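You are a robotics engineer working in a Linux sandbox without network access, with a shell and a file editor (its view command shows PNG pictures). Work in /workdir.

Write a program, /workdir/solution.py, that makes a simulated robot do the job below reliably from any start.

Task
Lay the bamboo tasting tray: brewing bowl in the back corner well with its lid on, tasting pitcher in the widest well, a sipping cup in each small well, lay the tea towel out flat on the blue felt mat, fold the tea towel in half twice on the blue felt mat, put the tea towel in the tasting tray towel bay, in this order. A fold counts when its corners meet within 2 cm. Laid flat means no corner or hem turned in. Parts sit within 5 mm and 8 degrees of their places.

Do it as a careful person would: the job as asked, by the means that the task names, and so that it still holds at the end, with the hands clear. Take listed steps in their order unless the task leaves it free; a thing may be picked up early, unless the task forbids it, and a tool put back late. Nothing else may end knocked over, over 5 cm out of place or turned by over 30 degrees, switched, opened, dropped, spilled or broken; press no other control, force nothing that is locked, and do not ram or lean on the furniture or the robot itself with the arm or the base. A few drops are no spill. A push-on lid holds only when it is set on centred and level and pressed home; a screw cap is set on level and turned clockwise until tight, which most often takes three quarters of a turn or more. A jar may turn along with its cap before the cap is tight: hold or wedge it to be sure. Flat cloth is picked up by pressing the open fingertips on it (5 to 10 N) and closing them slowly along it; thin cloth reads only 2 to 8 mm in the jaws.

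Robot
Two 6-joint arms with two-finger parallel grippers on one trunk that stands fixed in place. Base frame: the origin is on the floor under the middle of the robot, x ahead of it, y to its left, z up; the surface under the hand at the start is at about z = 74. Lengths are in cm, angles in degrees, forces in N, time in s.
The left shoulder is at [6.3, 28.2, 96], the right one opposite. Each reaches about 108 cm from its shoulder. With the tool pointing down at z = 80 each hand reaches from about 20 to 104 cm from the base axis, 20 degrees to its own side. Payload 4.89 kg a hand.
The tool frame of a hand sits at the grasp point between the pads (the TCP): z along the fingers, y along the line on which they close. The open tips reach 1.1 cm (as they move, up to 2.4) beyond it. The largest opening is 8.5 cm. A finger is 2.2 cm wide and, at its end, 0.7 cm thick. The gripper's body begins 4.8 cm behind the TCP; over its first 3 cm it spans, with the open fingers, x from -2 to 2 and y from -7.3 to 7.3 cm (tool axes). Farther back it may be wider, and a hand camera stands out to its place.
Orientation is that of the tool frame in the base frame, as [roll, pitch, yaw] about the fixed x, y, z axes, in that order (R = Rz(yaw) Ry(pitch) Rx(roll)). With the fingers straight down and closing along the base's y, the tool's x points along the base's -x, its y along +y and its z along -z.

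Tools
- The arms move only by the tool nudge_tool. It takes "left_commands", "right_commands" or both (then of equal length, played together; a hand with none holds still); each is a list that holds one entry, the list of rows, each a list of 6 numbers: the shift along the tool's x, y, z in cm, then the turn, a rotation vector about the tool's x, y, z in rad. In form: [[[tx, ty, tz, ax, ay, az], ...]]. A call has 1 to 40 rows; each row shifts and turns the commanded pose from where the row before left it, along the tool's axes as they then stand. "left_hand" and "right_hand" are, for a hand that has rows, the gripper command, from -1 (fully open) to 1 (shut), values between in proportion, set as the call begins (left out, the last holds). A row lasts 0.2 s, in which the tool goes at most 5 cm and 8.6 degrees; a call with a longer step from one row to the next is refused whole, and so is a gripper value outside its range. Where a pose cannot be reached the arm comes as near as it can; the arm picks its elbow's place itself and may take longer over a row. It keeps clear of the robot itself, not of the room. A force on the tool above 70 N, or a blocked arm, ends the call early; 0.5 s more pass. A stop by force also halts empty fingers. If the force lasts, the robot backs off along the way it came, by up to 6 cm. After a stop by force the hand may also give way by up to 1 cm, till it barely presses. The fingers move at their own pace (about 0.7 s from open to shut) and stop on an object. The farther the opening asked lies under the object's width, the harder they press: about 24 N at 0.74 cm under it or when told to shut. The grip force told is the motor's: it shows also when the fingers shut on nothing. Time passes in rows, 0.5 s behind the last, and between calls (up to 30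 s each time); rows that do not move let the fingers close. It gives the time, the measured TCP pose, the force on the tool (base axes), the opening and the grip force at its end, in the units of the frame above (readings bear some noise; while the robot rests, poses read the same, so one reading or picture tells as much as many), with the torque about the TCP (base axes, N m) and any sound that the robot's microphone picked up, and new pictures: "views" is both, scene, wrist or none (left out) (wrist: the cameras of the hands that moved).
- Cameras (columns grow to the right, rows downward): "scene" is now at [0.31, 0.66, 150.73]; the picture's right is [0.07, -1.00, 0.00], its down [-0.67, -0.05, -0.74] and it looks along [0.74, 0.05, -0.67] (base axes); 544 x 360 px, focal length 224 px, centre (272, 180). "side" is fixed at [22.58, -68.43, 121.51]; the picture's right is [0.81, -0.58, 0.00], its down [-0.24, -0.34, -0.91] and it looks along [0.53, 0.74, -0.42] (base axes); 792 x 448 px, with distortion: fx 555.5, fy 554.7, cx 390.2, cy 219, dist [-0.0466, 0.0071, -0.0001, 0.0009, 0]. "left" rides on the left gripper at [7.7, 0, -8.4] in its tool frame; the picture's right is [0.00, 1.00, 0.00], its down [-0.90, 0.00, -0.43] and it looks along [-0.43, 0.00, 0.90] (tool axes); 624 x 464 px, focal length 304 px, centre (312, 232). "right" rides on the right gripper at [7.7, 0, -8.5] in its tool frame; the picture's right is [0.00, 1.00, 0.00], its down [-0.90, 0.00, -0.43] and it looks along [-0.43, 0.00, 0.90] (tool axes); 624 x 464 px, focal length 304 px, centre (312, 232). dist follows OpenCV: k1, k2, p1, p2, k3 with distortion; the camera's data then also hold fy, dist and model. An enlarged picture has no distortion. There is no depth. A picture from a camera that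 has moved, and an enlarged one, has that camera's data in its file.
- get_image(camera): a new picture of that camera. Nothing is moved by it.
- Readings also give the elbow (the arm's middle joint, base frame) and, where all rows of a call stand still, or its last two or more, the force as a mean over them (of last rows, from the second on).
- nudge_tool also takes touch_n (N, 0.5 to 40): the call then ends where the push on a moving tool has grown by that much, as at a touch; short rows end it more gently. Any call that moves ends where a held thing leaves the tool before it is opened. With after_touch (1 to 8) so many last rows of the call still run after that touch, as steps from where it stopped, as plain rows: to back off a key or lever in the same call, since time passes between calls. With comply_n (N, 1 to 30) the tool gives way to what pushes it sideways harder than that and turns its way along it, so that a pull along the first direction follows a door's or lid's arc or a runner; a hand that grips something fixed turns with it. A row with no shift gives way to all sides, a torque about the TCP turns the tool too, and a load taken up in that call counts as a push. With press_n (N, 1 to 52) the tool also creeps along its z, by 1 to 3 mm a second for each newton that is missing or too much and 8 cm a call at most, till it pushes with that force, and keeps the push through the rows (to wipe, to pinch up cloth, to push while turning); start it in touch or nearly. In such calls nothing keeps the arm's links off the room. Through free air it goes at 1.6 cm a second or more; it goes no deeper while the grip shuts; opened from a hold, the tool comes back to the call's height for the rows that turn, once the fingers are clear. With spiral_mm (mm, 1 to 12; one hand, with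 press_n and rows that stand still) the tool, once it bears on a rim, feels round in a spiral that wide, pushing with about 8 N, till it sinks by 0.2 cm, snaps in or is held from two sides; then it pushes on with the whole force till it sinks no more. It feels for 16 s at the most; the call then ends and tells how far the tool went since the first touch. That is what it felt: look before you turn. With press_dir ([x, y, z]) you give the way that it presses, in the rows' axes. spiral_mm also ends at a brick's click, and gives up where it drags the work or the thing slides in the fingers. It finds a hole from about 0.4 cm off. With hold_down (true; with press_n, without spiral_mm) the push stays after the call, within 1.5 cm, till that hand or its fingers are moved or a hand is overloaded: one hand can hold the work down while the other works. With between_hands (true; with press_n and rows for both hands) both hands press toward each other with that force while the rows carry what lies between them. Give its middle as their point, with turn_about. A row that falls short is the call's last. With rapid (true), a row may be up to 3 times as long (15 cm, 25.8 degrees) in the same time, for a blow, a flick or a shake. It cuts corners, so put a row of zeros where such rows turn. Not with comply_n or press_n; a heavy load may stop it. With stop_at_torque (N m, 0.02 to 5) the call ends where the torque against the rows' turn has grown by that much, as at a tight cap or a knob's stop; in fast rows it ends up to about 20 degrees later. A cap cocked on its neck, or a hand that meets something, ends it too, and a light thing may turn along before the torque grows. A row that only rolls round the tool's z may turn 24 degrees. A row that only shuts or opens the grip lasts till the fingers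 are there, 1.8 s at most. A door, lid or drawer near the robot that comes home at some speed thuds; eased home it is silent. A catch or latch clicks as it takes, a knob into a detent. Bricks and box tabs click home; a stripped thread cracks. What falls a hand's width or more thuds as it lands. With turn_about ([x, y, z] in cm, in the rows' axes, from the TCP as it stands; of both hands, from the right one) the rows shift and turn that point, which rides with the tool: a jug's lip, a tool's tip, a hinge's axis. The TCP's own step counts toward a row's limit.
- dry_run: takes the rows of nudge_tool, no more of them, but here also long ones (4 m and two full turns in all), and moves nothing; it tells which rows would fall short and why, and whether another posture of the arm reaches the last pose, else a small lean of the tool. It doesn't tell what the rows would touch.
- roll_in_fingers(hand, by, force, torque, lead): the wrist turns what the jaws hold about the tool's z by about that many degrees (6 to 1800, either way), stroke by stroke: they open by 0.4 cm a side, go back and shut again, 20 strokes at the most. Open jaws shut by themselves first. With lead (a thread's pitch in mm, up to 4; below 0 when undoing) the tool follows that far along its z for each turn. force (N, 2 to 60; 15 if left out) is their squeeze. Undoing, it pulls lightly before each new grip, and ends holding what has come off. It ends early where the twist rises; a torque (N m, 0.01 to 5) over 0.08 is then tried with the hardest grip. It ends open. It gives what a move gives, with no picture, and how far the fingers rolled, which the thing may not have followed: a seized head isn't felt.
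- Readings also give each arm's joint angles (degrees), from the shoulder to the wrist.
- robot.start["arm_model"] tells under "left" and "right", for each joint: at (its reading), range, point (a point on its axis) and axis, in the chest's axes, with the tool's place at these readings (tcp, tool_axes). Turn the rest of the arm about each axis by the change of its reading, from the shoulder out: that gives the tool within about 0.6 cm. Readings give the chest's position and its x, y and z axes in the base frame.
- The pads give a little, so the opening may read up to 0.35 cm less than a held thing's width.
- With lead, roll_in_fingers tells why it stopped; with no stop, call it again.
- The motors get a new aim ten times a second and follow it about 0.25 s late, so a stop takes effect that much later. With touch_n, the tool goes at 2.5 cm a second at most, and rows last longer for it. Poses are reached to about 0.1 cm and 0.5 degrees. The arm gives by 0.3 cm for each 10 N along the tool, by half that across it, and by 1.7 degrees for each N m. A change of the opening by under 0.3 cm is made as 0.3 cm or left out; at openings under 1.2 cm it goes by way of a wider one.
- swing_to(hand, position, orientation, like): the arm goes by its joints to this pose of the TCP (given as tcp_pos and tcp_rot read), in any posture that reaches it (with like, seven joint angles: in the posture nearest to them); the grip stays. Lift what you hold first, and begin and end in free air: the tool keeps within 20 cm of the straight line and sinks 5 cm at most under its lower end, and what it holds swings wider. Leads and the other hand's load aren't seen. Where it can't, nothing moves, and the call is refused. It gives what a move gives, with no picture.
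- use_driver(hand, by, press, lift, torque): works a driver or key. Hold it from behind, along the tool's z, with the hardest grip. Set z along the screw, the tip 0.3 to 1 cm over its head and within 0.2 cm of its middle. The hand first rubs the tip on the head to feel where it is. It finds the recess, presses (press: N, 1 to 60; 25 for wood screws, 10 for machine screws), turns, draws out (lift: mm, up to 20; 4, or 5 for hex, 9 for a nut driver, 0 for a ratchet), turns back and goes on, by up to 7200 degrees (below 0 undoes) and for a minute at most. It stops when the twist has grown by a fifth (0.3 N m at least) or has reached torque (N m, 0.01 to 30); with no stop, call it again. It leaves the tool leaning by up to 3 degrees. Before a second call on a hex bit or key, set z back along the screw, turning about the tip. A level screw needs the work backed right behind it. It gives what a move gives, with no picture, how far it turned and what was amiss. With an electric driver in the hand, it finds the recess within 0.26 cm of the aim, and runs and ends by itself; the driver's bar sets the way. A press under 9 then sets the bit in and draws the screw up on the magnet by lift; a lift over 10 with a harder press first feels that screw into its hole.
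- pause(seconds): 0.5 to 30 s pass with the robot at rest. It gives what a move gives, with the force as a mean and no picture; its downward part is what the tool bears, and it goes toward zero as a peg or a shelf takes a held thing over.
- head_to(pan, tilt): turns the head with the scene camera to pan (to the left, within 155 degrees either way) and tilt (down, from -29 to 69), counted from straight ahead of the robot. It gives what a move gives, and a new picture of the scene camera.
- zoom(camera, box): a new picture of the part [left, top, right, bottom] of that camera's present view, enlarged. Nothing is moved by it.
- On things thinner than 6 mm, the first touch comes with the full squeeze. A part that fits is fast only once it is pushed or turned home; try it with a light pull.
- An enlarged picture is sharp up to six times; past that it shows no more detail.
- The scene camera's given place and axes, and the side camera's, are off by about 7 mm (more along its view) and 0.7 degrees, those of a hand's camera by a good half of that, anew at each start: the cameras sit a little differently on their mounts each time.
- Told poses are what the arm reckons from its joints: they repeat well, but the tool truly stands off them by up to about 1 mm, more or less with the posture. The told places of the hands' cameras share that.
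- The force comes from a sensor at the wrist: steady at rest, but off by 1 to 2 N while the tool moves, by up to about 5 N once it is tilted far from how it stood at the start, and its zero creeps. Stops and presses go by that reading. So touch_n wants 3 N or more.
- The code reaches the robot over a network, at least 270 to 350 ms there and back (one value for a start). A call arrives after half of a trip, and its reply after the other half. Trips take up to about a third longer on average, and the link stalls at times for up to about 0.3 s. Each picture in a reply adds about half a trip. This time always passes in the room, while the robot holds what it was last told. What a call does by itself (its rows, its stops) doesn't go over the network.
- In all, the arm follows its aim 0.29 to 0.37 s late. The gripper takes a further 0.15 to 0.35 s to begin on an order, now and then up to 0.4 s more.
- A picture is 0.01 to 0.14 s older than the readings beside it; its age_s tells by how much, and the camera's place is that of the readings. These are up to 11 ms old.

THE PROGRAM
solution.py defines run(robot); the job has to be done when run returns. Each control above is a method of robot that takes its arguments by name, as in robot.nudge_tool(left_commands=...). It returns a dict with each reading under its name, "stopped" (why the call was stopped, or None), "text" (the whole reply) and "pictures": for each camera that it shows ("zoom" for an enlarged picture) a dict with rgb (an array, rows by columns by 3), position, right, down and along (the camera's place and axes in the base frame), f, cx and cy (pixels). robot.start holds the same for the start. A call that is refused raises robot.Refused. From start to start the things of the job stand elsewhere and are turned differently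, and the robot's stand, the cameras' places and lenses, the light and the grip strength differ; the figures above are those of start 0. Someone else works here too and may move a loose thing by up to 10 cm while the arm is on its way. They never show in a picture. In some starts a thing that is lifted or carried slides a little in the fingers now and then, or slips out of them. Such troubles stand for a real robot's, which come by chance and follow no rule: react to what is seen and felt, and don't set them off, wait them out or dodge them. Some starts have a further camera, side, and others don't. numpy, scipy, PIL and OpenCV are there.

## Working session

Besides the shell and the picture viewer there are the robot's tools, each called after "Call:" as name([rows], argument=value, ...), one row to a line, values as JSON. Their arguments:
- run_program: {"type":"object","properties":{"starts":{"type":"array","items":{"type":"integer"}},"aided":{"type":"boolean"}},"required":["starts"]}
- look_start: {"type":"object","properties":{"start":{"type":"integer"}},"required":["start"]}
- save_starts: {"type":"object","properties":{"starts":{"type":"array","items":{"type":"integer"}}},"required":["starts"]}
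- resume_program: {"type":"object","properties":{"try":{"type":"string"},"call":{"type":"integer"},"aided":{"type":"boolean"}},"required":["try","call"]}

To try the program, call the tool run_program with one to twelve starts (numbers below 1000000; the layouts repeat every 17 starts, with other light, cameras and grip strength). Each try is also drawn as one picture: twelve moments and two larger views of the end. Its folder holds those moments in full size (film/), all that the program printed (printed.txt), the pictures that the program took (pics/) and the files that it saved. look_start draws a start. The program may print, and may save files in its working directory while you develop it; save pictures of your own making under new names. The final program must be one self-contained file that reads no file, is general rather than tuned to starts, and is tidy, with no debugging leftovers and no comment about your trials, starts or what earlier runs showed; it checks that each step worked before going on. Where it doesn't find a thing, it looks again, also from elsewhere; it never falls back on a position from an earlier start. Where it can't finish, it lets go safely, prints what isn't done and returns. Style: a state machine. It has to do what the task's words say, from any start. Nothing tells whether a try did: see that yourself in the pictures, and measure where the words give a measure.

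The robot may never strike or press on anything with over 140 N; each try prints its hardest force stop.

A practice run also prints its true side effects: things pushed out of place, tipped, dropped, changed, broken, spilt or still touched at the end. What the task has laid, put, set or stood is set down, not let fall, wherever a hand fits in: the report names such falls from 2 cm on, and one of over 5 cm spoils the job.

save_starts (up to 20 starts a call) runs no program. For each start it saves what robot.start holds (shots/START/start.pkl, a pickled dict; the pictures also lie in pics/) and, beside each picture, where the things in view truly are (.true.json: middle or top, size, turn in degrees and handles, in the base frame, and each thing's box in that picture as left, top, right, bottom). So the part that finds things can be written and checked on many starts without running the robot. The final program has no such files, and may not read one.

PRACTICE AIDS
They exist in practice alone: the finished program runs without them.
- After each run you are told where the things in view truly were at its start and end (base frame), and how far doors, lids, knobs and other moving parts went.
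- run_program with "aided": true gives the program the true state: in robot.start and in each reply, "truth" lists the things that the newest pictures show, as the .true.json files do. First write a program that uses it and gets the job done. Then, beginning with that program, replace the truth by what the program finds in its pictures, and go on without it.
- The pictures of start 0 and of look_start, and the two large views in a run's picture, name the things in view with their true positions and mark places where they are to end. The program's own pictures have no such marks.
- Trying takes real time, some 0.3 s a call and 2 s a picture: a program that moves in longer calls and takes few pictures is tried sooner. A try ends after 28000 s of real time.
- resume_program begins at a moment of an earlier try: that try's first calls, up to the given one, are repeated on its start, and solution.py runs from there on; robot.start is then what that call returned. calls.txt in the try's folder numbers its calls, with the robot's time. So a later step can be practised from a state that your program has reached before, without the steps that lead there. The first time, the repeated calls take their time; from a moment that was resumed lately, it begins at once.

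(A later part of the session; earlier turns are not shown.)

```bash
cd /workdir && cat src/p0_geometry.py src/p1_robot.py src/p2_mat.py
```

```text
"""Lay the bamboo tasting tray, then spread, fold and stow the tea towel.

Lengths are in cm, angles in degrees, places in the robot's base frame.
"""
from collections import Counter
from dataclasses import dataclass, replace
from functools import cached_property
from itertools import combinations, permutations, product

import cv2
import numpy as np
from scipy import ndimage
from scipy.optimize import least_squares
from scipy.spatial.transform import Rotation

HANDS = ("left", "right")
SIDE = {"left": 1.0, "right": -1.0}
UP = np.array([0.0, 0.0, 1.0])
FINGERS_DOWN = np.diag([-1.0, 1.0, -1.0])
TABLE_Z = 74.0
MAX_OPENING = 8.5
MAT_Z = TABLE_Z + 0.4
# How far the walls stand off the table's back and left edges.
WALL_GAP = 1.7

# Colours as hue, spread of the hue and least saturation.
BLUE = (222, 25, 0.25)
BAMBOO = (36, 13, 0.28)
RED = (5, 17, 0.30)


class Trouble(Exception):
    """A step cannot be carried out."""


class Lost(Trouble):
    """The towel is not where it was looked for."""


# ---------------------------------------------------------------- geometry

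def unit(v):
    v = np.asarray(v, float)
    return v / max(np.linalg.norm(v), 1e-9)


def dist(a, b):
    return float(np.linalg.norm(np.asarray(a, float) - b))


def heading(v):
    return float(np.degrees(np.arctan2(v[1], v[0])))


def direction(angle):
    return np.array([np.cos(np.radians(angle)), np.sin(np.radians(angle))])


def wrap(angle, period=360.0):
    return (angle + period / 2) % period - period / 2


def lifted(xy, z):
    """Points of the plane, put at height z."""
    xy = np.asarray(xy, float)[..., :2]
    return np.concatenate([xy, np.broadcast_to(z, xy.shape[:-1])[..., None]], -1)


def turn(axis, angle):
    return Rotation.from_rotvec(unit(axis) * np.radians(angle)).as_matrix()


def tool_down(yaw=0.0, lean=0.0):
    """Fingers down and closing across the heading yaw; a positive lean points them along it."""
    return turn(UP, yaw) @ turn((0, -1, 0), lean) @ FINGERS_DOWN


def tip_reach(opening):
    """How far the fingertips stand beyond the TCP."""
    return 2.4 - 5.7 * (1 - np.sqrt(1 - ((opening / 2 - 0.55) / 5.7) ** 2))


def gripper_points(position, rotation, opening):
    """Points on the outside of the fingers, the gripper's body and the camera."""
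    tip, pad = tip_reach(opening), opening / 2
    profile = [(1.1, pad, tip), (1.1, pad + 0.7, tip), (1.1, pad + 0.9, tip - 1.5), (1.1, pad + 1.3, tip - 3),
               (1.6, pad + 2.8, tip - 4.5), (2.0, pad + 3.1, -4.8), (2.0, pad / 2, -4.8), (10.0, 2.2, -8.0)]
    local = [(x * across, y * side, z) for x, y, z in profile for across in (-1, 0, 1) for side in (-1, 1)
             if x < 5 or across > 0]
    return position + np.array(local) @ rotation.T


def beads(a, b, radius, count):
    """A capsule as rows of x, y, z, radius."""
    return np.column_stack([np.linspace(a, b, count), np.full(count, radius)])


def gap(first, second):
    """The least clearance between two sets of spheres."""
    apart = np.linalg.norm(first[:, None, :3] - second[None, :, :3], axis=-1)
    return float((apart - first[:, None, 3] - second[None, :, 3]).min())


@dataclass
class Rect:
    """A rectangle in the plane; size[0] runs along the heading yaw."""
    centre: np.ndarray
    yaw: float
    size: np.ndarray

    @classmethod
    def around(cls, points):
        """The smallest rectangle round the points, with its yaw within 45 degrees of straight ahead."""
        centre, size, angle = cv2.minAreaRect(np.asarray(points, np.float32))
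        yaw = wrap(angle, 90.0)
        return cls(np.array(centre), yaw, np.array(size if round((angle - yaw) / 90) % 2 == 0 else size[::-1]))

    @property
    def axes(self):
        return np.array([direction(self.yaw), direction(self.yaw + 90)])

    def at(self, *local):
        return self.centre + np.array(local) @ self.axes

    def local(self, points):
        return (np.asarray(points, float)[..., :2] - self.centre) @ self.axes.T

    def outside(self, points):
        """How far the points lie outside the rectangle; negative inside."""
        return (np.abs(self.local(points)) - self.size / 2).max(-1)




# ---------------------------------------------------------------- arms and cameras

class Arm:
    """Closed-form kinematics of one arm, in the elbow-up posture that it starts in."""

    def __init__(self, start, hand):
        model = start["arm_model"][hand]
        point, axis = np.array(model["point"]), np.array(model["axis"])
        self.base = point[0] + start["chest position"]
        self.side = SIDE[hand]
        across = axis[1]

        def in_plane(v):
            return np.linalg.norm(v - across * (v @ across))

        self.upper = in_plane(point[3] - point[1])
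        self.fore = in_plane(point[4] - point[3])
        self.offset = abs((point[5] - point[0]) @ across)
        self.wrist_link = abs((point[6] - point[5]) @ axis[5])
        self.tool_link = abs((model["tcp"] - point[5]) @ axis[6])

    def solve(self, position, rotation):
        """The joints' places for a tool pose, the reach left over and the wrist's roll."""
        wrist = position - self.tool_link * rotation[:, 2]
        flat = (wrist - self.base)[:2]
        swing = np.degrees(np.arcsin(min(1.0, self.offset / np.linalg.norm(flat))))
        ahead = lifted(direction(heading(flat) + self.side * swing), 0.0)
        left = np.cross(UP, ahead)
        link = unit(np.cross(rotation[:, 2], left))
        knuckle = wrist - self.wrist_link * link
        end = knuckle + self.side * self.offset * left
        span = dist(end, self.base)
        along = (span ** 2 + self.upper ** 2 - self.fore ** 2) / (2 * span)
        chord = unit(end - self.base)
        rise = np.sqrt(max(self.upper ** 2 - along ** 2, 0.0))
        return dict(wrist=wrist, knuckle=knuckle, end=end, outward=self.side * left,
                    elbow=self.base + along * chord + rise * np.cross(chord, left),
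                    spare=self.upper + self.fore - span,
                    roll=np.degrees(np.arctan2(rotation[:, 1] @ link, -rotation[:, 0] @ link)))

    def reaches(self, position, rotation):
        joints = self.solve(position, rotation)
        return joints["spare"] > 0.3 and abs(joints["roll"]) < 171

    def blendable(self, position, rotation):
        """A pose as place, yaw and lean, so that blends of two never wind the wrist past its stop."""
        *_, z, w = Rotation.from_matrix(rotation @ FINGERS_DOWN).as_quat()
        ahead = heading(position - self.base) + 10 * self.side
        yaw = ahead + wrap(np.degrees(2 * np.arctan2(z, w)) - ahead)
        lean = Rotation.from_matrix(turn(UP, -yaw) @ rotation @ FINGERS_DOWN).as_rotvec()
        return np.r_[position, np.radians(yaw), lean[:2]]

    @staticmethod
    def unblended(numbers):
        spin = Rotation.from_rotvec(numbers[3] * UP) * Rotation.from_rotvec([*numbers[4:], 0.0])
        return numbers[:3], spin.as_matrix() @ FINGERS_DOWN

    def spheres(self, position, rotation):
        """The forearm, the wrist, the gripper's body and the camera."""
        j = self.solve(position, rotation)
        link = unit(j["wrist"] - j["knuckle"])

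        def on_tool(*local):
            return position + rotation @ local

        return np.vstack([
            beads(j["elbow"], j["elbow"] - 14 * j["outward"], 5.8, 3),
            beads(j["elbow"], j["end"], 4.2, 9),
            beads(j["end"] + 2 * j["outward"], j["knuckle"], 4.2, 5),
            beads(j["knuckle"] - 2 * link, j["wrist"], 4.2, 4),
            beads(j["wrist"] - 2 * rotation[:, 2], on_tool(0, 0, -11), 4.3, 5),
            beads(on_tool(0, -4.5, -6), on_tool(0, 4.5, -6), 2.6, 4),
            beads(on_tool(8, 0, -9.5), on_tool(8, 0, -9.5), 3.0, 1)])


def white_balance(rgb):
    """Gains that make the pale, bright parts of a picture grey."""
    colours = rgb[::4, ::4].reshape(-1, 3) + 1.0
    pale = colours[colours.min(1) > 0.68 * colours.max(1)]
    if len(pale) < 200:
        return np.ones(3)
    pale = pale[pale.sum(1) >= np.percentile(pale.sum(1), 60)]
    return 1 / np.median(pale / pale.mean(1, keepdims=True), 0)


@dataclass
class View:
    """A picture with the pose and the lens of its camera."""
    rgb: np.ndarray
    position: np.ndarray
    axes: np.ndarray
    focal: float
    centre: np.ndarray
    clear: np.ndarray

    @classmethod
    def of(cls, picture, gains):
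        axes = np.column_stack([picture["right"], picture["down"], picture["along"]])
        rgb = (picture["rgb"] * gains / 255).astype(np.float32)
        return cls(rgb, np.array(picture["position"], float), Rotation.from_matrix(axes).as_matrix(),
                   picture["f"], np.array([picture["cx"], picture["cy"]]), np.ones(rgb.shape[:2], np.float32))

    def without(self, points):
        """The same picture with the body that these points span marked as hiding what lies behind it."""
        hull = cv2.convexHull(np.clip(self.project(points), -9999, 9999).astype(np.int32))
        return replace(self, clear=cv2.fillConvexPoly(self.clear.copy(), hull, 0.0))

    def without_fingers(self, position, rotation, opening=MAX_OPENING):
        tip, pad, view = tip_reach(opening), opening / 2, self
        boxes = [((-2.0, 2.0), (-7.6, 7.6), (-6.5, -4.7))]
        for side in (-1, 1):
            boxes.append(((-1.35, 1.35), (side * (pad - 0.2), side * (pad + 1.0)), (-3.5, tip + 0.25)))
            boxes.append(((-1.7, 1.7), (side * (pad - 0.5), side * (pad + 3.3)), (-5.0, tip - 4.1)))
        for box in boxes:
            view = view.without(position + np.array(list(product(*box))) @ rotation.T)
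        return view

    @cached_property
    def hsv(self):
        return cv2.cvtColor(cv2.GaussianBlur(self.rgb, (0, 0), 0.8), cv2.COLOR_RGB2HSV)

    def coloured(self, colour):
        """1 where the picture shows that colour, else 0."""
        hue, spread, saturation = colour
        return ((np.abs(wrap(self.hsv[..., 0] - hue)) < spread) & (self.hsv[..., 1] > saturation)
                & (self.hsv[..., 2] > 0.07)).astype(np.float32)

    def shifted(self, error):
        """The same picture with a mounting error (cm and rad, in the camera's axes) taken out."""
        return replace(self, position=self.position + self.axes @ error[:3],
                       axes=self.axes @ Rotation.from_rotvec(error[3:6]).as_matrix())

    def project(self, points):
        local = (np.asarray(points, float) - self.position) @ self.axes
        return self.centre + self.focal * local[..., :2] / np.maximum(local[..., 2:], 1e-3)

    def rays(self, pixels):
        return lifted((np.asarray(pixels, float) - self.centre) / self.focal, 1.0) @ self.axes.T

    def on_plane(self, pixels, z):
        rays = self.rays(pixels)
        return (self.position + rays * (z - self.position[2]) / rays[..., 2:])[..., :2]

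    def sample(self, image, points, outside=0.0):
        """The values of an image of this view's size at a 2-D array of points."""
        uv = np.clip(self.project(points) - 0.5, -9, 9999).astype(np.float32)
        return cv2.remap(image, uv[..., 0], uv[..., 1], cv2.INTER_LINEAR,
                         borderMode=cv2.BORDER_CONSTANT, borderValue=(outside,) * 3)


class Body:
    """The robot's controls in terms of poses in the base frame. A path is a list of (position, rotation)."""

    def __init__(self, robot):
        self.robot = robot
        self.state = robot.start
        self.arm = {hand: Arm(robot.start, hand) for hand in HANDS}
        self.camera_error = {hand: np.zeros(6) for hand in HANDS}
        self.gains = {name: white_balance(picture["rgb"]) for name, picture in robot.start["pictures"].items()}
        self.walls = np.full(2, np.inf)

    def position(self, hand):
        return np.array(self.state[hand + "_tcp_pos"], float)

    def rotation(self, hand):
        return Rotation.from_euler("xyz", self.state[hand + "_tcp_rot"], degrees=True).as_matrix()

    def pose(self, hand):
        return self.position(hand), self.rotation(hand)

    def opening(self, hand):
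        return self.state[hand + "_grip_width"]

    def squeeze(self, hand):
        return self.state[hand + "_finger_force"]

    def force(self, hand):
        return np.array(self.state.get(hand + "_mean force", self.state[hand + "_ft_force"]), float)

    def look(self, hand):
        picture = self.robot.get_image(camera=hand)["pictures"][hand]
        view = View.of(picture, self.gains[hand]).shifted(self.camera_error[hand])
        return view.without_fingers(*self.pose(hand), self.opening(hand))

    def overview(self, pan=0):
        return View.of(self.robot.head_to(pan=pan, tilt=45)["pictures"]["scene"], self.gains["scene"])

    def room(self, poses):
        """The least clearance of the arms from the walls and from each other; negative if out of reach."""
        if not all(self.arm[hand].reaches(*pose) for hand, pose in poses.items()):
            return -9.0
        balls = {hand: self.arm[hand].spheres(*poses.get(hand, self.pose(hand))) for hand in HANDS}
        return min(gap(*balls.values()), *((self.walls - balls[hand][:, :2] - balls[hand][:, 3:]).min()
                                           for hand in poses))

    def steps(self, paths, step=4.5, start=None):
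        """The poses, row by row, that take the hands along their paths in step with each other."""
        now = {hand: self.arm[hand].blendable(*(start[hand] if start else self.pose(hand))) for hand in paths}
        steps = []
        for goals in zip(*paths.values()):
            ends = {hand: self.arm[hand].blendable(*goal) for hand, goal in zip(paths, goals)}
            legs = [ends[hand] - now[hand] for hand in paths]
            count = max(max(np.linalg.norm(leg[:3]) / step, (abs(leg[3]) + np.linalg.norm(leg[4:])) / 0.148)
                        for leg in legs)
            for share in np.linspace(0, 1, int(count) + 2)[1:]:
                steps.append({hand: Arm.unblended(now[hand] + share * leg) for hand, leg in zip(paths, legs)})
            now = ends
        return steps

    def is_free(self, paths, start=None):
        return all(self.room(poses) > 0.3 for poses in self.steps(paths, start=start))

    def rows(self, paths, step):
        """Each hand's steps along its path as shifts and turns in the tool's axes."""
        rows = {hand: [] for hand in paths}
        last = {hand: self.pose(hand) for hand in paths}
        for poses in self.steps(paths, step):
            for hand, (position, rotation) in poses.items():
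                before, axes = last[hand]
                rows[hand].append([*((position - before) @ axes).tolist(),
                                   *Rotation.from_matrix(axes.T @ rotation).as_rotvec().tolist()])
            last = poses
        return rows

    def allows(self, paths):
        """Whether the robot itself finds a short way within its joints' ranges and clear of its own body."""
        call = {hand + "_commands": [part] for hand, part in self.rows(paths, 3.0).items()}
        return self.is_free(paths) and "fall short" not in self.robot.dry_run(**call)["text"]

    def move(self, paths, step=4.5, opening=None, settle=0, **options):
        """Follow the paths; gives the reason if the hands did not get to their ends."""
        rows = {hand: part + [[0.0] * 6] * settle for hand, part in self.rows(paths, step).items()}
        last = {hand: path[-1] if path else self.pose(hand) for hand, path in paths.items()}
        for first in range(0, len(next(iter(rows.values()))), 40):
            call = {hand + "_commands": [part[first:first + 40]] for hand, part in rows.items()}
            if opening is not None and first == 0:
                call.update({hand + "_hand": float(1 - 2 * opening / MAX_OPENING) for hand in rows})
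            self.state = self.robot.nudge_tool(**call, **options)
            if self.state["stopped"]:
                return self.state["stopped"]
        if "press_n" not in options and any(
                dist(self.position(hand), position) > 1.0 or np.trace(self.rotation(hand).T @ rotation) < 2.99
                for hand, (position, rotation) in last.items()):
            return "the arm fell short"
        return None

    def go(self, paths, **options):
        """A move through free air, which has to be possible and to arrive."""
        if not self.is_free(paths):
            raise Trouble("no free way for the arm")
        reason = self.move(paths, **options)
        if reason:
            raise Trouble(reason)

    def travel(self, hand, pose, **options):
        """Go to a pose above the table, by way of open space where the straight way is not free."""
        here, base = self.pose(hand), self.arm[hand].base
        z = max(here[0][2], pose[0][2], TABLE_Z + 20)
        ways = [[pose]]
        for hub in (lifted(base[:2] + 72 * unit((pose[0] - base)[:2]), z), np.array([68.0, 24.0 * SIDE[hand], z])):
            ways += [[(hub, here[1]), (hub, pose[1]), pose], [(hub, tool_down()), (hub, pose[1]), pose]]
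        self.go({hand: next((way for way in ways if self.is_free({hand: way})), ways[0])}, **options)

    def travel_both(self, poses, **options):
        """Both hands go to poses above the table: together if they can, else one makes way for the other."""
        if self.is_free({hand: [pose] for hand, pose in poses.items()}):
            return self.go({hand: [pose] for hand, pose in poses.items()}, **options)
        self.park(*HANDS)
        for hand, pose in poses.items():
            self.travel(hand, pose, **options)

    def park(self, *hands):
        """Take these hands, open, to their own sides, high above the table."""
        for hand in sorted(hands, key=lambda hand: -SIDE[hand] * self.position(hand)[1]):
            self.travel(hand, (np.array([64.0, 38.0 * SIDE[hand], TABLE_Z + 28]), tool_down()), opening=MAX_OPENING)

    def hold(self, hands, rows=1, **options):
        """Rows that stand still, for working the fingers or pressing."""
        return self.move({hand: [] for hand in hands}, settle=rows, **options)

    def shift(self, hands, by, **options):
        return self.move({hand: [(self.position(hand) + by, self.rotation(hand))] for hand in hands}, **options)


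# ---------------------------------------------------------------- the mat and the cameras

def largest(mask):
    """The largest connected part of a mask."""
    labels, count = ndimage.label(mask)
    return labels == 1 + np.argmax(np.bincount(labels.ravel(), minlength=2)[1:]) if count else labels > 0


def mat_outline(view):
    """Pixels on the mat's edge, where it borders on the bare table."""
    mat = ndimage.binary_fill_holes(largest(ndimage.binary_opening(view.coloured(BLUE) * view.clear > 0, iterations=2)))
    if mat.sum() < 2000:
        return np.zeros((0, 2))
    light = cv2.GaussianBlur(view.rgb[..., 0], (0, 0), 0.8)
    dark, bright = ndimage.minimum_filter(light, 9), ndimage.maximum_filter(light, 9)
    rim = ndimage.binary_dilation(mat, iterations=3) & ~ndimage.binary_erosion(mat, iterations=3)
    hidden = (view.clear == 0) | (view.coloured(RED) + view.coloured(BAMBOO) > 0)
    rim &= (bright > 1.6 * dark) & ~ndimage.binary_dilation(hidden, iterations=5, border_value=1)
    level = light - (dark + bright) / 2
    points = []
    for step in np.eye(2, dtype=int):
        following = np.roll(level, -step[::-1], (0, 1))
        rows, columns = np.nonzero(rim & (level * following < 0))
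        share = level[rows, columns] / (level - following)[rows, columns]
        points.append(np.column_stack([columns, rows]) + 0.5 + share[:, None] * step)
    return np.vstack(points)


def calibrate(views, near):
    """A camera's mounting error and the mat, from the mat's outline in views with different headings."""
    outlines = [mat_outline(view)[::3] for view in views]
    guess = rough_place(views, BLUE, MAT_Z, Rect(near, 0.0, np.full(2, 60.0)), 7.0)
    if guess is None or min(map(len, outlines)) < 50:
        return None

    def misses(p):
        """The outline's distances from the rectangle, as angles of view."""
        mat = Rect(p[6:8], p[8], p[9:])
        moved = [view.shifted(p) for view in views]
        return np.concatenate([mat.outside(view.on_plane(pixels, MAT_Z)) / (view.position[2] - MAT_Z)
                               for view, pixels in zip(moved, outlines)])

    def cost(p, tolerance):
        fit = tolerance * np.tanh(misses(p) / tolerance)
        return np.r_[fit / 0.0007 * np.sqrt(8 * len(views) / len(fit)), p[:3] / 0.5, p[3:6] / 0.007]

    p = np.r_[np.zeros(6), guess.centre, guess.yaw, guess.size]
    for tolerance in (0.03, 0.01, 0.003):
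        p = least_squares(cost, p, args=(tolerance,), x_scale="jac").x
    if np.percentile(np.abs(misses(p)), 60) > 0.003:
        return None
    return p[:6], Rect(p[6:8], p[8], p[9:])


def table_edge(views, start, way):
    """The x or y at which the light table top ends, going that way from a place."""
    line = start + np.multiply.outer(np.arange(0, 40, 0.1), way)
    points = lifted(line[:, None] + np.multiply.outer(np.linspace(-15, 15, 61), way[::-1]), TABLE_Z)
    slopes = np.ma.hstack([np.ma.masked_where(
        cv2.erode(view.sample(view.clear, points), np.ones((15, 1))) < 0.99,
        ndimage.gaussian_filter1d(np.log(view.sample(view.rgb, points).mean(-1) + 0.05), 2, 0, order=1))
        for view in views])
    fall = -np.ma.median(slopes, 1).filled(0) * (slopes.count(1) > 20)
    if fall.max() < 0.015:
        raise Trouble("the table's edge is not to be seen")
    return line[np.argmax(fall)] @ np.abs(way)
```

```bash
cd /workdir && cat src/p8_job.py
```

```text
# ---------------------------------------------------------------- the job

STEPS = ("lay the tea things in the tray", "lay the towel out flat on the mat", "fold the towel in half",
         "fold it in half again", "put it in the bay")
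CRUMPLED, SPREAD, FOLDED_ONCE, FOLDED_TWICE, STOWED = range(5)
MOST_VISITS = {"find_mat": 6, "calibrate_cameras": 3, "measure_table": 3, "inspect_tray": 24, "take_thing": 18,
               "carry_thing": 16, "set_thing_down": 16, "inspect_towel": 70}
# So often a step with the towel is tried before the towel is spread anew.
MOST_TRIES = 3


class Job:
    """A state machine: each state is a method that does one step, checks it and gives the next state."""

    def __init__(self, robot):
        self.robot = robot
        self.body = Body(robot)
        self.mat = self.table = self.cloth = None
        self.visits, self.tries = Counter(), Counter()
        self.fallback = self.find_mat
        self.tray_laid, self.stage = False, CRUMPLED
        self.bowl_offset = np.zeros(2)
        self.thing = self.grip = self.turn_by = self.target = None
        self.towel = self.towel_place = self.flat_size = self.lengths = self.overhangs = None
        self.area_at_lift = 0.0

    def run(self):
        state = self.find_mat
        while state is not None and self.visits[state.__name__] < MOST_VISITS.get(state.__name__, 12):
            self.visits[state.__name__] += 1
            self.tries[state.__name__] += 1
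            try:
                state = state()
            except (Trouble, self.robot.Refused) as trouble:
                print(f"{state.__name__}: {trouble}")
                self.let_go()
                state = self.find_towel if isinstance(trouble, Lost) else self.fallback
        self.let_go()
        left_over = STEPS[:1] * (not self.tray_laid) + STEPS[1 + self.stage:]
        print("Not done: " + "; ".join(left_over) if left_over else "Done.")

    def let_go(self):
        """Set down whatever the hands hold, open them and lift them clear."""
        body = self.body
        if self.fallback == self.inspect_towel:
            self.cloth.put_down()
        for hand in HANDS:
            if body.squeeze(hand) > 2 and body.opening(hand) > 1.2:
                body.shift([hand], (TABLE_Z + 2 - body.position(hand)[2]) * UP, step=0.3, touch_n=4)
                body.hold([hand], opening=min(body.opening(hand) + 1.8, MAX_OPENING))
            if body.position(hand)[2] < TABLE_Z + 14:
                body.shift([hand], (TABLE_Z + 15 - body.position(hand)[2]) * UP)
            if body.opening(hand) < MAX_OPENING - 0.3:
                body.hold([hand], opening=MAX_OPENING)

    def look_around(self, attempt):
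        """A picture from the head, which turns elsewhere with each attempt."""
        return self.body.overview(pan=(-30, 0, 30)[attempt % 3])

    # ---- finding the work place

    def find_mat(self):
        """Find the mat with the head's camera, turning the head if it isn't in the picture."""
        view = self.look_around(self.visits["find_mat"])
        view = replace(view, clear=(view.hsv[..., 0] > 211).astype(np.float32) + (view.hsv[..., 0] < 190))
        self.mat = rough_place([view], BLUE, MAT_Z, Rect(np.array([82.0, 0.0]), 0.0, np.array([70.0, 150.0])), 6.0)
        if self.mat is None:
            return self.find_mat
        return self.calibrate_cameras

    def calibrate_cameras(self):
        """Each hand looks at the mat from several sides, which shows how its camera is really mounted."""
        body = self.body
        for hand, other in (("right", "left"), ("left", "right")):
            body.park(other)
            body.camera_error[hand], views = np.zeros(6), []
            for x, y, z, yaw, lean in ((-4, 3, 29, 80, 0), (-11, 8, 26, 0, 0), (0, 0, 14, 0, 0),
                                       (-1, 3, 16, -90, -15), (-4, 3, 29, -90, 0)):
                place = lifted(self.mat.centre + (x, y * SIDE[hand]), TABLE_Z + z)
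                body.travel(hand, (place, tool_down(yaw * SIDE[hand], lean)), opening=MAX_OPENING, settle=1)
                views.append(body.look(hand))
            result = calibrate(views, self.mat.centre)
            if result is None:
                raise Trouble("the mat's outline is not clear")
            body.camera_error[hand], self.mat = result
        return self.measure_table

    def look_down(self, places):
        """The left hand's pictures from over these places, which count from the middle of the mat."""
        body, views = self.body, []
        for place in sorted(places, key=lambda place: place[1], reverse=body.position("left")[1] > 22):
            body.travel("left", (lifted(self.mat.centre + place, TABLE_Z + 23), tool_down(-110, -25)),
                        opening=MAX_OPENING, settle=1)
            views.append(body.look("left"))
        return views

    def measure_table(self):
        """Find the table's front edge, over which the towel is to stand out, and the edges by the walls."""
        body, mat = self.body, self.mat
        self.fallback = self.measure_table
        views = self.look_down(np.array([(-6, 2), (9, 10), (5, 35)]) + 3 * (self.visits["measure_table"] - 1))
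        front, back, left = (table_edge(views, mat.centre + start, np.array(way)) for start, way in (
            ((-mat.size[0] / 2 - 1, 0), (-1, 0)), ((mat.size[0] / 2 + 1, 0), (1, 0)), ((15, 42), (0, 1))))
        body.walls = np.array([back, left]) + WALL_GAP
        self.table, self.cloth = Table(body, mat), Folding(body, mat, front)
        return self.inspect_tray

    # ---- the tea things

    def survey(self):
        """Look over the table's left part, and from further places if something is missing."""
        table, views = self.table, []
        area = Rect(self.mat.centre + (5, 25), 0.0, np.array([58.0, 80.0]))
        for places in (((-1, 8), (5, 24), (9, 41), (-5, 41)), ((-12, -5), (-8, 20), (10, 30), (-8, 48))):
            views += self.look_down(places)
            tray = find_tray(views, area, table.tray)
            if tray is None:
                continue
            table.tray = tray
            table.things = find_things(views, area, table.tray, self.mat)
            lid = self.seated(LID, lifted(table.tray.at(*WELLS[0][1]), WELL_Z + LID_SEAT), 1.5)
            if lid is not None:
                table.things = [thing for thing in table.things if thing.kind is not BOWL]
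                table.things.append(Thing(BOWL, lifted(table.tray.at(*WELLS[0][1] + self.bowl_offset), WELL_Z)))
            if len(table.things) + (self.grip is not None) >= sum(kind.count for kind in KINDS):
                break
        if tray is None:
            raise Trouble("the tray is not to be seen")
        return views

    def seated(self, kind, goal, within=0.35):
        return next((thing for thing in self.table.things if thing.kind is kind
                     and dist(thing.foot[:2], goal[:2]) < within and abs(thing.foot[2] - goal[2]) < 0.5), None)

    def goal(self, kind, well):
        if kind is LID:
            return lifted(self.table.tray.at(*well + self.bowl_offset), WELL_Z + LID_SEAT)
        return lifted(self.table.tray.at(*well), WELL_Z)

    def inspect_tray(self):
        """See which things sit in their places, and choose the next one."""
        self.grip, self.tray_laid, self.fallback = None, False, self.inspect_tray
        self.body.park("right")
        views, table, done = self.survey(), self.table, []
        for kind, well, _ in (WELLS[0], (LID, *WELLS[0][1:]), *WELLS[1:]):
            goal = self.goal(kind, well)
            thing = self.seated(kind, goal)
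            if thing is None:
                break
            done.append(thing)
            if kind is BOWL:
                self.bowl_offset = table.tray.local(thing.foot) - well
        else:
            self.tray_laid = True
            return self.withdraw if self.stage == STOWED else self.find_towel
        spare = [thing for thing in table.things if thing.kind is kind and not any(thing is d for d in done)]
        if not spare:
            raise Trouble(f"the {kind.name} is not to be seen")
        self.thing, self.target = min(spare, key=lambda thing: dist(thing.foot, goal)), goal
        self.turn_by = wrap(table.tray.yaw - spout_heading(views, self.thing)) if kind is PITCHER else None
        return self.take_thing

    def ignored(self):
        """The things that the held one may come close to."""
        return [self.thing] + [thing for thing in self.table.things if thing.kind is BOWL and self.thing.kind is LID
                               and thing.foot[2] > TABLE_Z + 1]

    def take_thing(self):
        """Come down on the thing, looking again on the way, and grip it."""
        body, table, thing = self.body, self.table, self.thing
        kind = thing.kind
        grip = table.plan_grip(thing, self.target, self.ignored(), self.turn_by)
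        if grip is None:
            self.target, self.turn_by = table.free_spot(thing), None
            grip = table.plan_grip(thing, self.target, self.ignored(), None)
        if grip is None:
            raise Trouble(f"no way to take the {kind.name}")
        body.travel("left", raised(grip.pose(thing.foot), HOVER), opening=MAX_OPENING, settle=1)
        for height in (kind.bite + 1.5, 0.0):
            view = body.look("left")
            seen = locate([view], kind, thing.foot, 1.0)
            if seen.score < LEAST_SCORE or dist(seen.foot, thing.foot) > 0.7 or self.neighbour_moved(view):
                self.let_go()
                return self.inspect_tray
            thing.foot = seen.foot
            if height:
                body.go({"left": [raised(grip.pose(thing.foot), height)]}, step=2.5, opening=grip.opening, settle=1)
        if body.move({"left": [grip.pose(thing.foot)]}, step=0.3, touch_n=5):
            if body.position("left")[2] > grip.pose(thing.foot)[0][2] + 0.4:
                raise Trouble(f"the fingers met something beside the {kind.name}")
            body.shift(["left"], 0.12 * UP)
        body.hold(["left"], opening=max(kind.grip_width - 1.2, 0.0))
        if abs(body.opening("left") - kind.grip_width) > 0.55 or body.squeeze("left") < 5:
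            body.hold(["left"], opening=grip.opening)
            raise Trouble(f"the {kind.name} is not in the fingers")
        self.grip = grip
        return self.carry_thing

    def neighbour_moved(self, view):
        """Whether a thing that this picture should show is gone from its place."""
        for thing in self.table.things:
            if (thing is not self.thing and thing.foot[2] < TABLE_Z + 1 and dist(thing.foot, self.thing.foot) < 18
                    and view.sample(view.clear, thing.rim[None]).min() > 0.9
                    and locate([view], thing.kind, thing.foot, 0.8).score < 0.7 * LEAST_SCORE):
                return True
        return False

    def carry_thing(self):
        """Lift the thing and carry it low to its place; it goes back if it slides or the tray has moved."""
        body, table, grip, thing = self.body, self.table, self.grip, self.thing
        foot = body.position("left") - grip.pose(np.zeros(3))[0]
        cost, release = table.best_release(grip, self.target, self.ignored(), self.turn_by)
        if cost == np.inf:
            raise Trouble(f"no room to set the {thing.kind.name} down")
        path = table.carry_path(grip, foot, release, self.target, self.ignored())
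        gripped = body.look("left")
        body.go({"left": path[:1]}, step=1.2, settle=2)
        if sameness(gripped, body.look("left"), thing) < LEAST_SAMENESS:
            print(f"The {thing.kind.name} has slid in the fingers.")
            self.target = foot
            return self.set_thing_down
        body.go({"left": path[1:]}, step=2.5, settle=1)
        if body.opening("left") < thing.kind.grip_width - 0.8:
            raise Trouble(f"the {thing.kind.name} has left the fingers")
        held = Thing(thing.kind, body.position("left") - release.pose(np.zeros(3))[0])
        view = body.look("left").without(np.vstack([held.rim, lifted(held.rim, held.foot[2])]))
        if table.tray.outside(self.target) < 0 and fit_tray([view], table.tray, 0.45)[1] < 0.2:
            print("The tray is no longer where it was.")
            body.go({"left": path[-2::-1]}, step=2.5)
            self.target = foot
        else:
            self.grip = release
        return self.set_thing_down

    def set_thing_down(self):
        """Lower the thing till it touches; if it meets the edge of its seat, feel round for the lowest spot."""
        body = self.body
        position, rotation = self.grip.pose(self.target)

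        def height_at(offset, rise):
            for stop, rise in ((0.7, rise), (-1.3, 0.0)):
                z = body.position("left")[2] + rise
                body.go({"left": [raised(body.pose("left"), rise), (lifted(position[:2] + offset, z), rotation)]},
                        step=0.5)
                if body.shift(["left"], (position[2] + stop - z) * UP, step=0.13, touch_n=3.5):
                    break
            return body.position("left")[2] - position[2]

        offsets = [np.zeros(2), *(0.35 * direction(np.arange(0, 360, 60)).T)]
        heights = [height_at(offsets[0], 0.0)]
        if self.table.tray.outside(self.target) < 0:
            while heights[-1] > max(0.27, heights[0] - 0.25) and len(heights) < len(offsets):
                heights.append(height_at(offsets[len(heights)], 0.9))
            if heights[-1] > max(0.27, heights[0] - 0.25):
                height_at(offsets[0], 0.9)
        body.hold(["left"], opening=self.grip.opening)
        body.shift(["left"], (HOVER - 2) * UP, step=2.0)
        body.hold(["left"], opening=MAX_OPENING)
        return self.inspect_tray

    # ---- the towel

    def find_towel(self):
        """With the hands out of the way, the head's camera shows roughly where the towel lies."""
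        self.body.park(*HANDS)
        patch = Patch(self.mat.centre, (32.0, 60.0), 0.4)
        blot, _ = red_blot(patch, [self.look_around(self.visits["find_towel"])], CLOTH_Z, self.mat.centre)
        self.towel_place, self.fallback = patch.points[blot].mean(0), self.inspect_towel
        return self.inspect_towel

    def inspect_towel(self):
        """Look at the towel, and go on with the step that suits its shape, unless that has failed too often."""
        towel = self.towel = self.cloth.look(self.towel_place)
        looked_at, self.towel_place = self.towel_place, towel.centre
        if not towel.whole and dist(looked_at, towel.centre) > 3:
            return self.inspect_towel
        self.stage, step = self.judge(towel)
        if self.stage not in (CRUMPLED, STOWED) and self.tries[step.__name__] >= MOST_TRIES:
            return self.spread_towel
        return step

    def judge(self, towel):
        """How far the towel has come, and the step that is due."""
        on_mat = self.mat.outside(towel.outline).max() < 1.0
        if on_mat and towel.is_flat(self.visits["spread_towel"]):
            self.flat_size = np.sort(TOWEL_SIZE)[np.argsort(towel.box.size)]
            return SPREAD, self.fold_once
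        if self.stage == CRUMPLED or abs(towel.box.yaw) > 20:
            return CRUMPLED, self.spread_towel
        if on_mat:
            self.lengths = {hand: np.ptp(towel.extent(y)) for hand, y in self.cloth.lanes(towel).items()}
        strip = halved(self.flat_size, 0)[::-1]
        if towel.is_folded(strip) and (on_mat or self.stage >= FOLDED_ONCE):
            return FOLDED_ONCE, self.fold_again if self.hangs_over(STRIP_OVERHANG) else self.slide_strip
        if towel.is_folded(halved(strip, 0)) and self.stage >= (FOLDED_ONCE if on_mat else FOLDED_TWICE):
            if bay_of(self.table.tray).outside(towel.outline).max() < 0.3:
                return STOWED, self.inspect_tray
            if self.table.tray.outside(towel.outline).min() > 0:
                return FOLDED_TWICE, self.stow_square if self.hangs_over(SQUARE_OVERHANG) else self.push_square
        return CRUMPLED, self.spread_towel

    def hangs_over(self, wanted):
        """Whether the towel stands out over the table's edge far enough for both hands."""
        self.overhangs = self.cloth.overhangs(self.towel)
        return min(self.overhangs.values()) > 0.67 * wanted

    def spread_towel(self):
        """Lift the towel by a hem; by one tip if there is none, or if the last lift did not open it further."""
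        towel, cloth = self.towel, self.cloth
        opened = towel.area > min(1.1 * self.area_at_lift, 0.7 * TOWEL_SIZE.prod())
        lift = cloth.plan_lift(towel) if opened and self.tries["spread_towel"] <= MOST_TRIES else None
        self.stage = CRUMPLED
        if lift is None:
            cloth.shake_out(towel)
        else:
            cloth.spread(towel, *lift)
        self.area_at_lift = 0.0 if lift is None else towel.area
        self.tries.clear()
        self.towel_place = self.mat.centre
        return self.inspect_towel

    def fold_once(self):
        self.towel_place = self.mat.centre
        self.cloth.fold_flat(self.towel, self.flat_size[0])
        return self.inspect_towel

    def slide_strip(self):
        self.towel_place = np.array([self.cloth.edge + 4, self.towel.centre[1]])
        self.cloth.slide_strip(self.towel, self.overhangs)
        return self.inspect_towel

    def fold_again(self):
        self.cloth.fold_strip(self.towel, self.overhangs, self.lengths)
        self.towel_place = np.array([self.cloth.edge + 14, self.towel.centre[1]])
        return self.find_bay

    def find_bay(self):
        """See where the tray stands now."""
        self.body.park("right")
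        self.survey()
        return self.inspect_towel

    def push_square(self):
        self.towel_place = np.array([self.cloth.edge + 2, self.towel.centre[1]])
        self.cloth.push_square(self.towel, self.overhangs)
        return self.inspect_towel

    def stow_square(self):
        bay = bay_of(self.table.tray)
        self.cloth.stow(self.towel, self.overhangs, np.mean(list(self.lengths.values())), bay)
        self.towel_place = bay.centre
        return self.inspect_towel

    def withdraw(self):
        self.body.park(*HANDS)


def run(robot):
    Job(robot).run()
```

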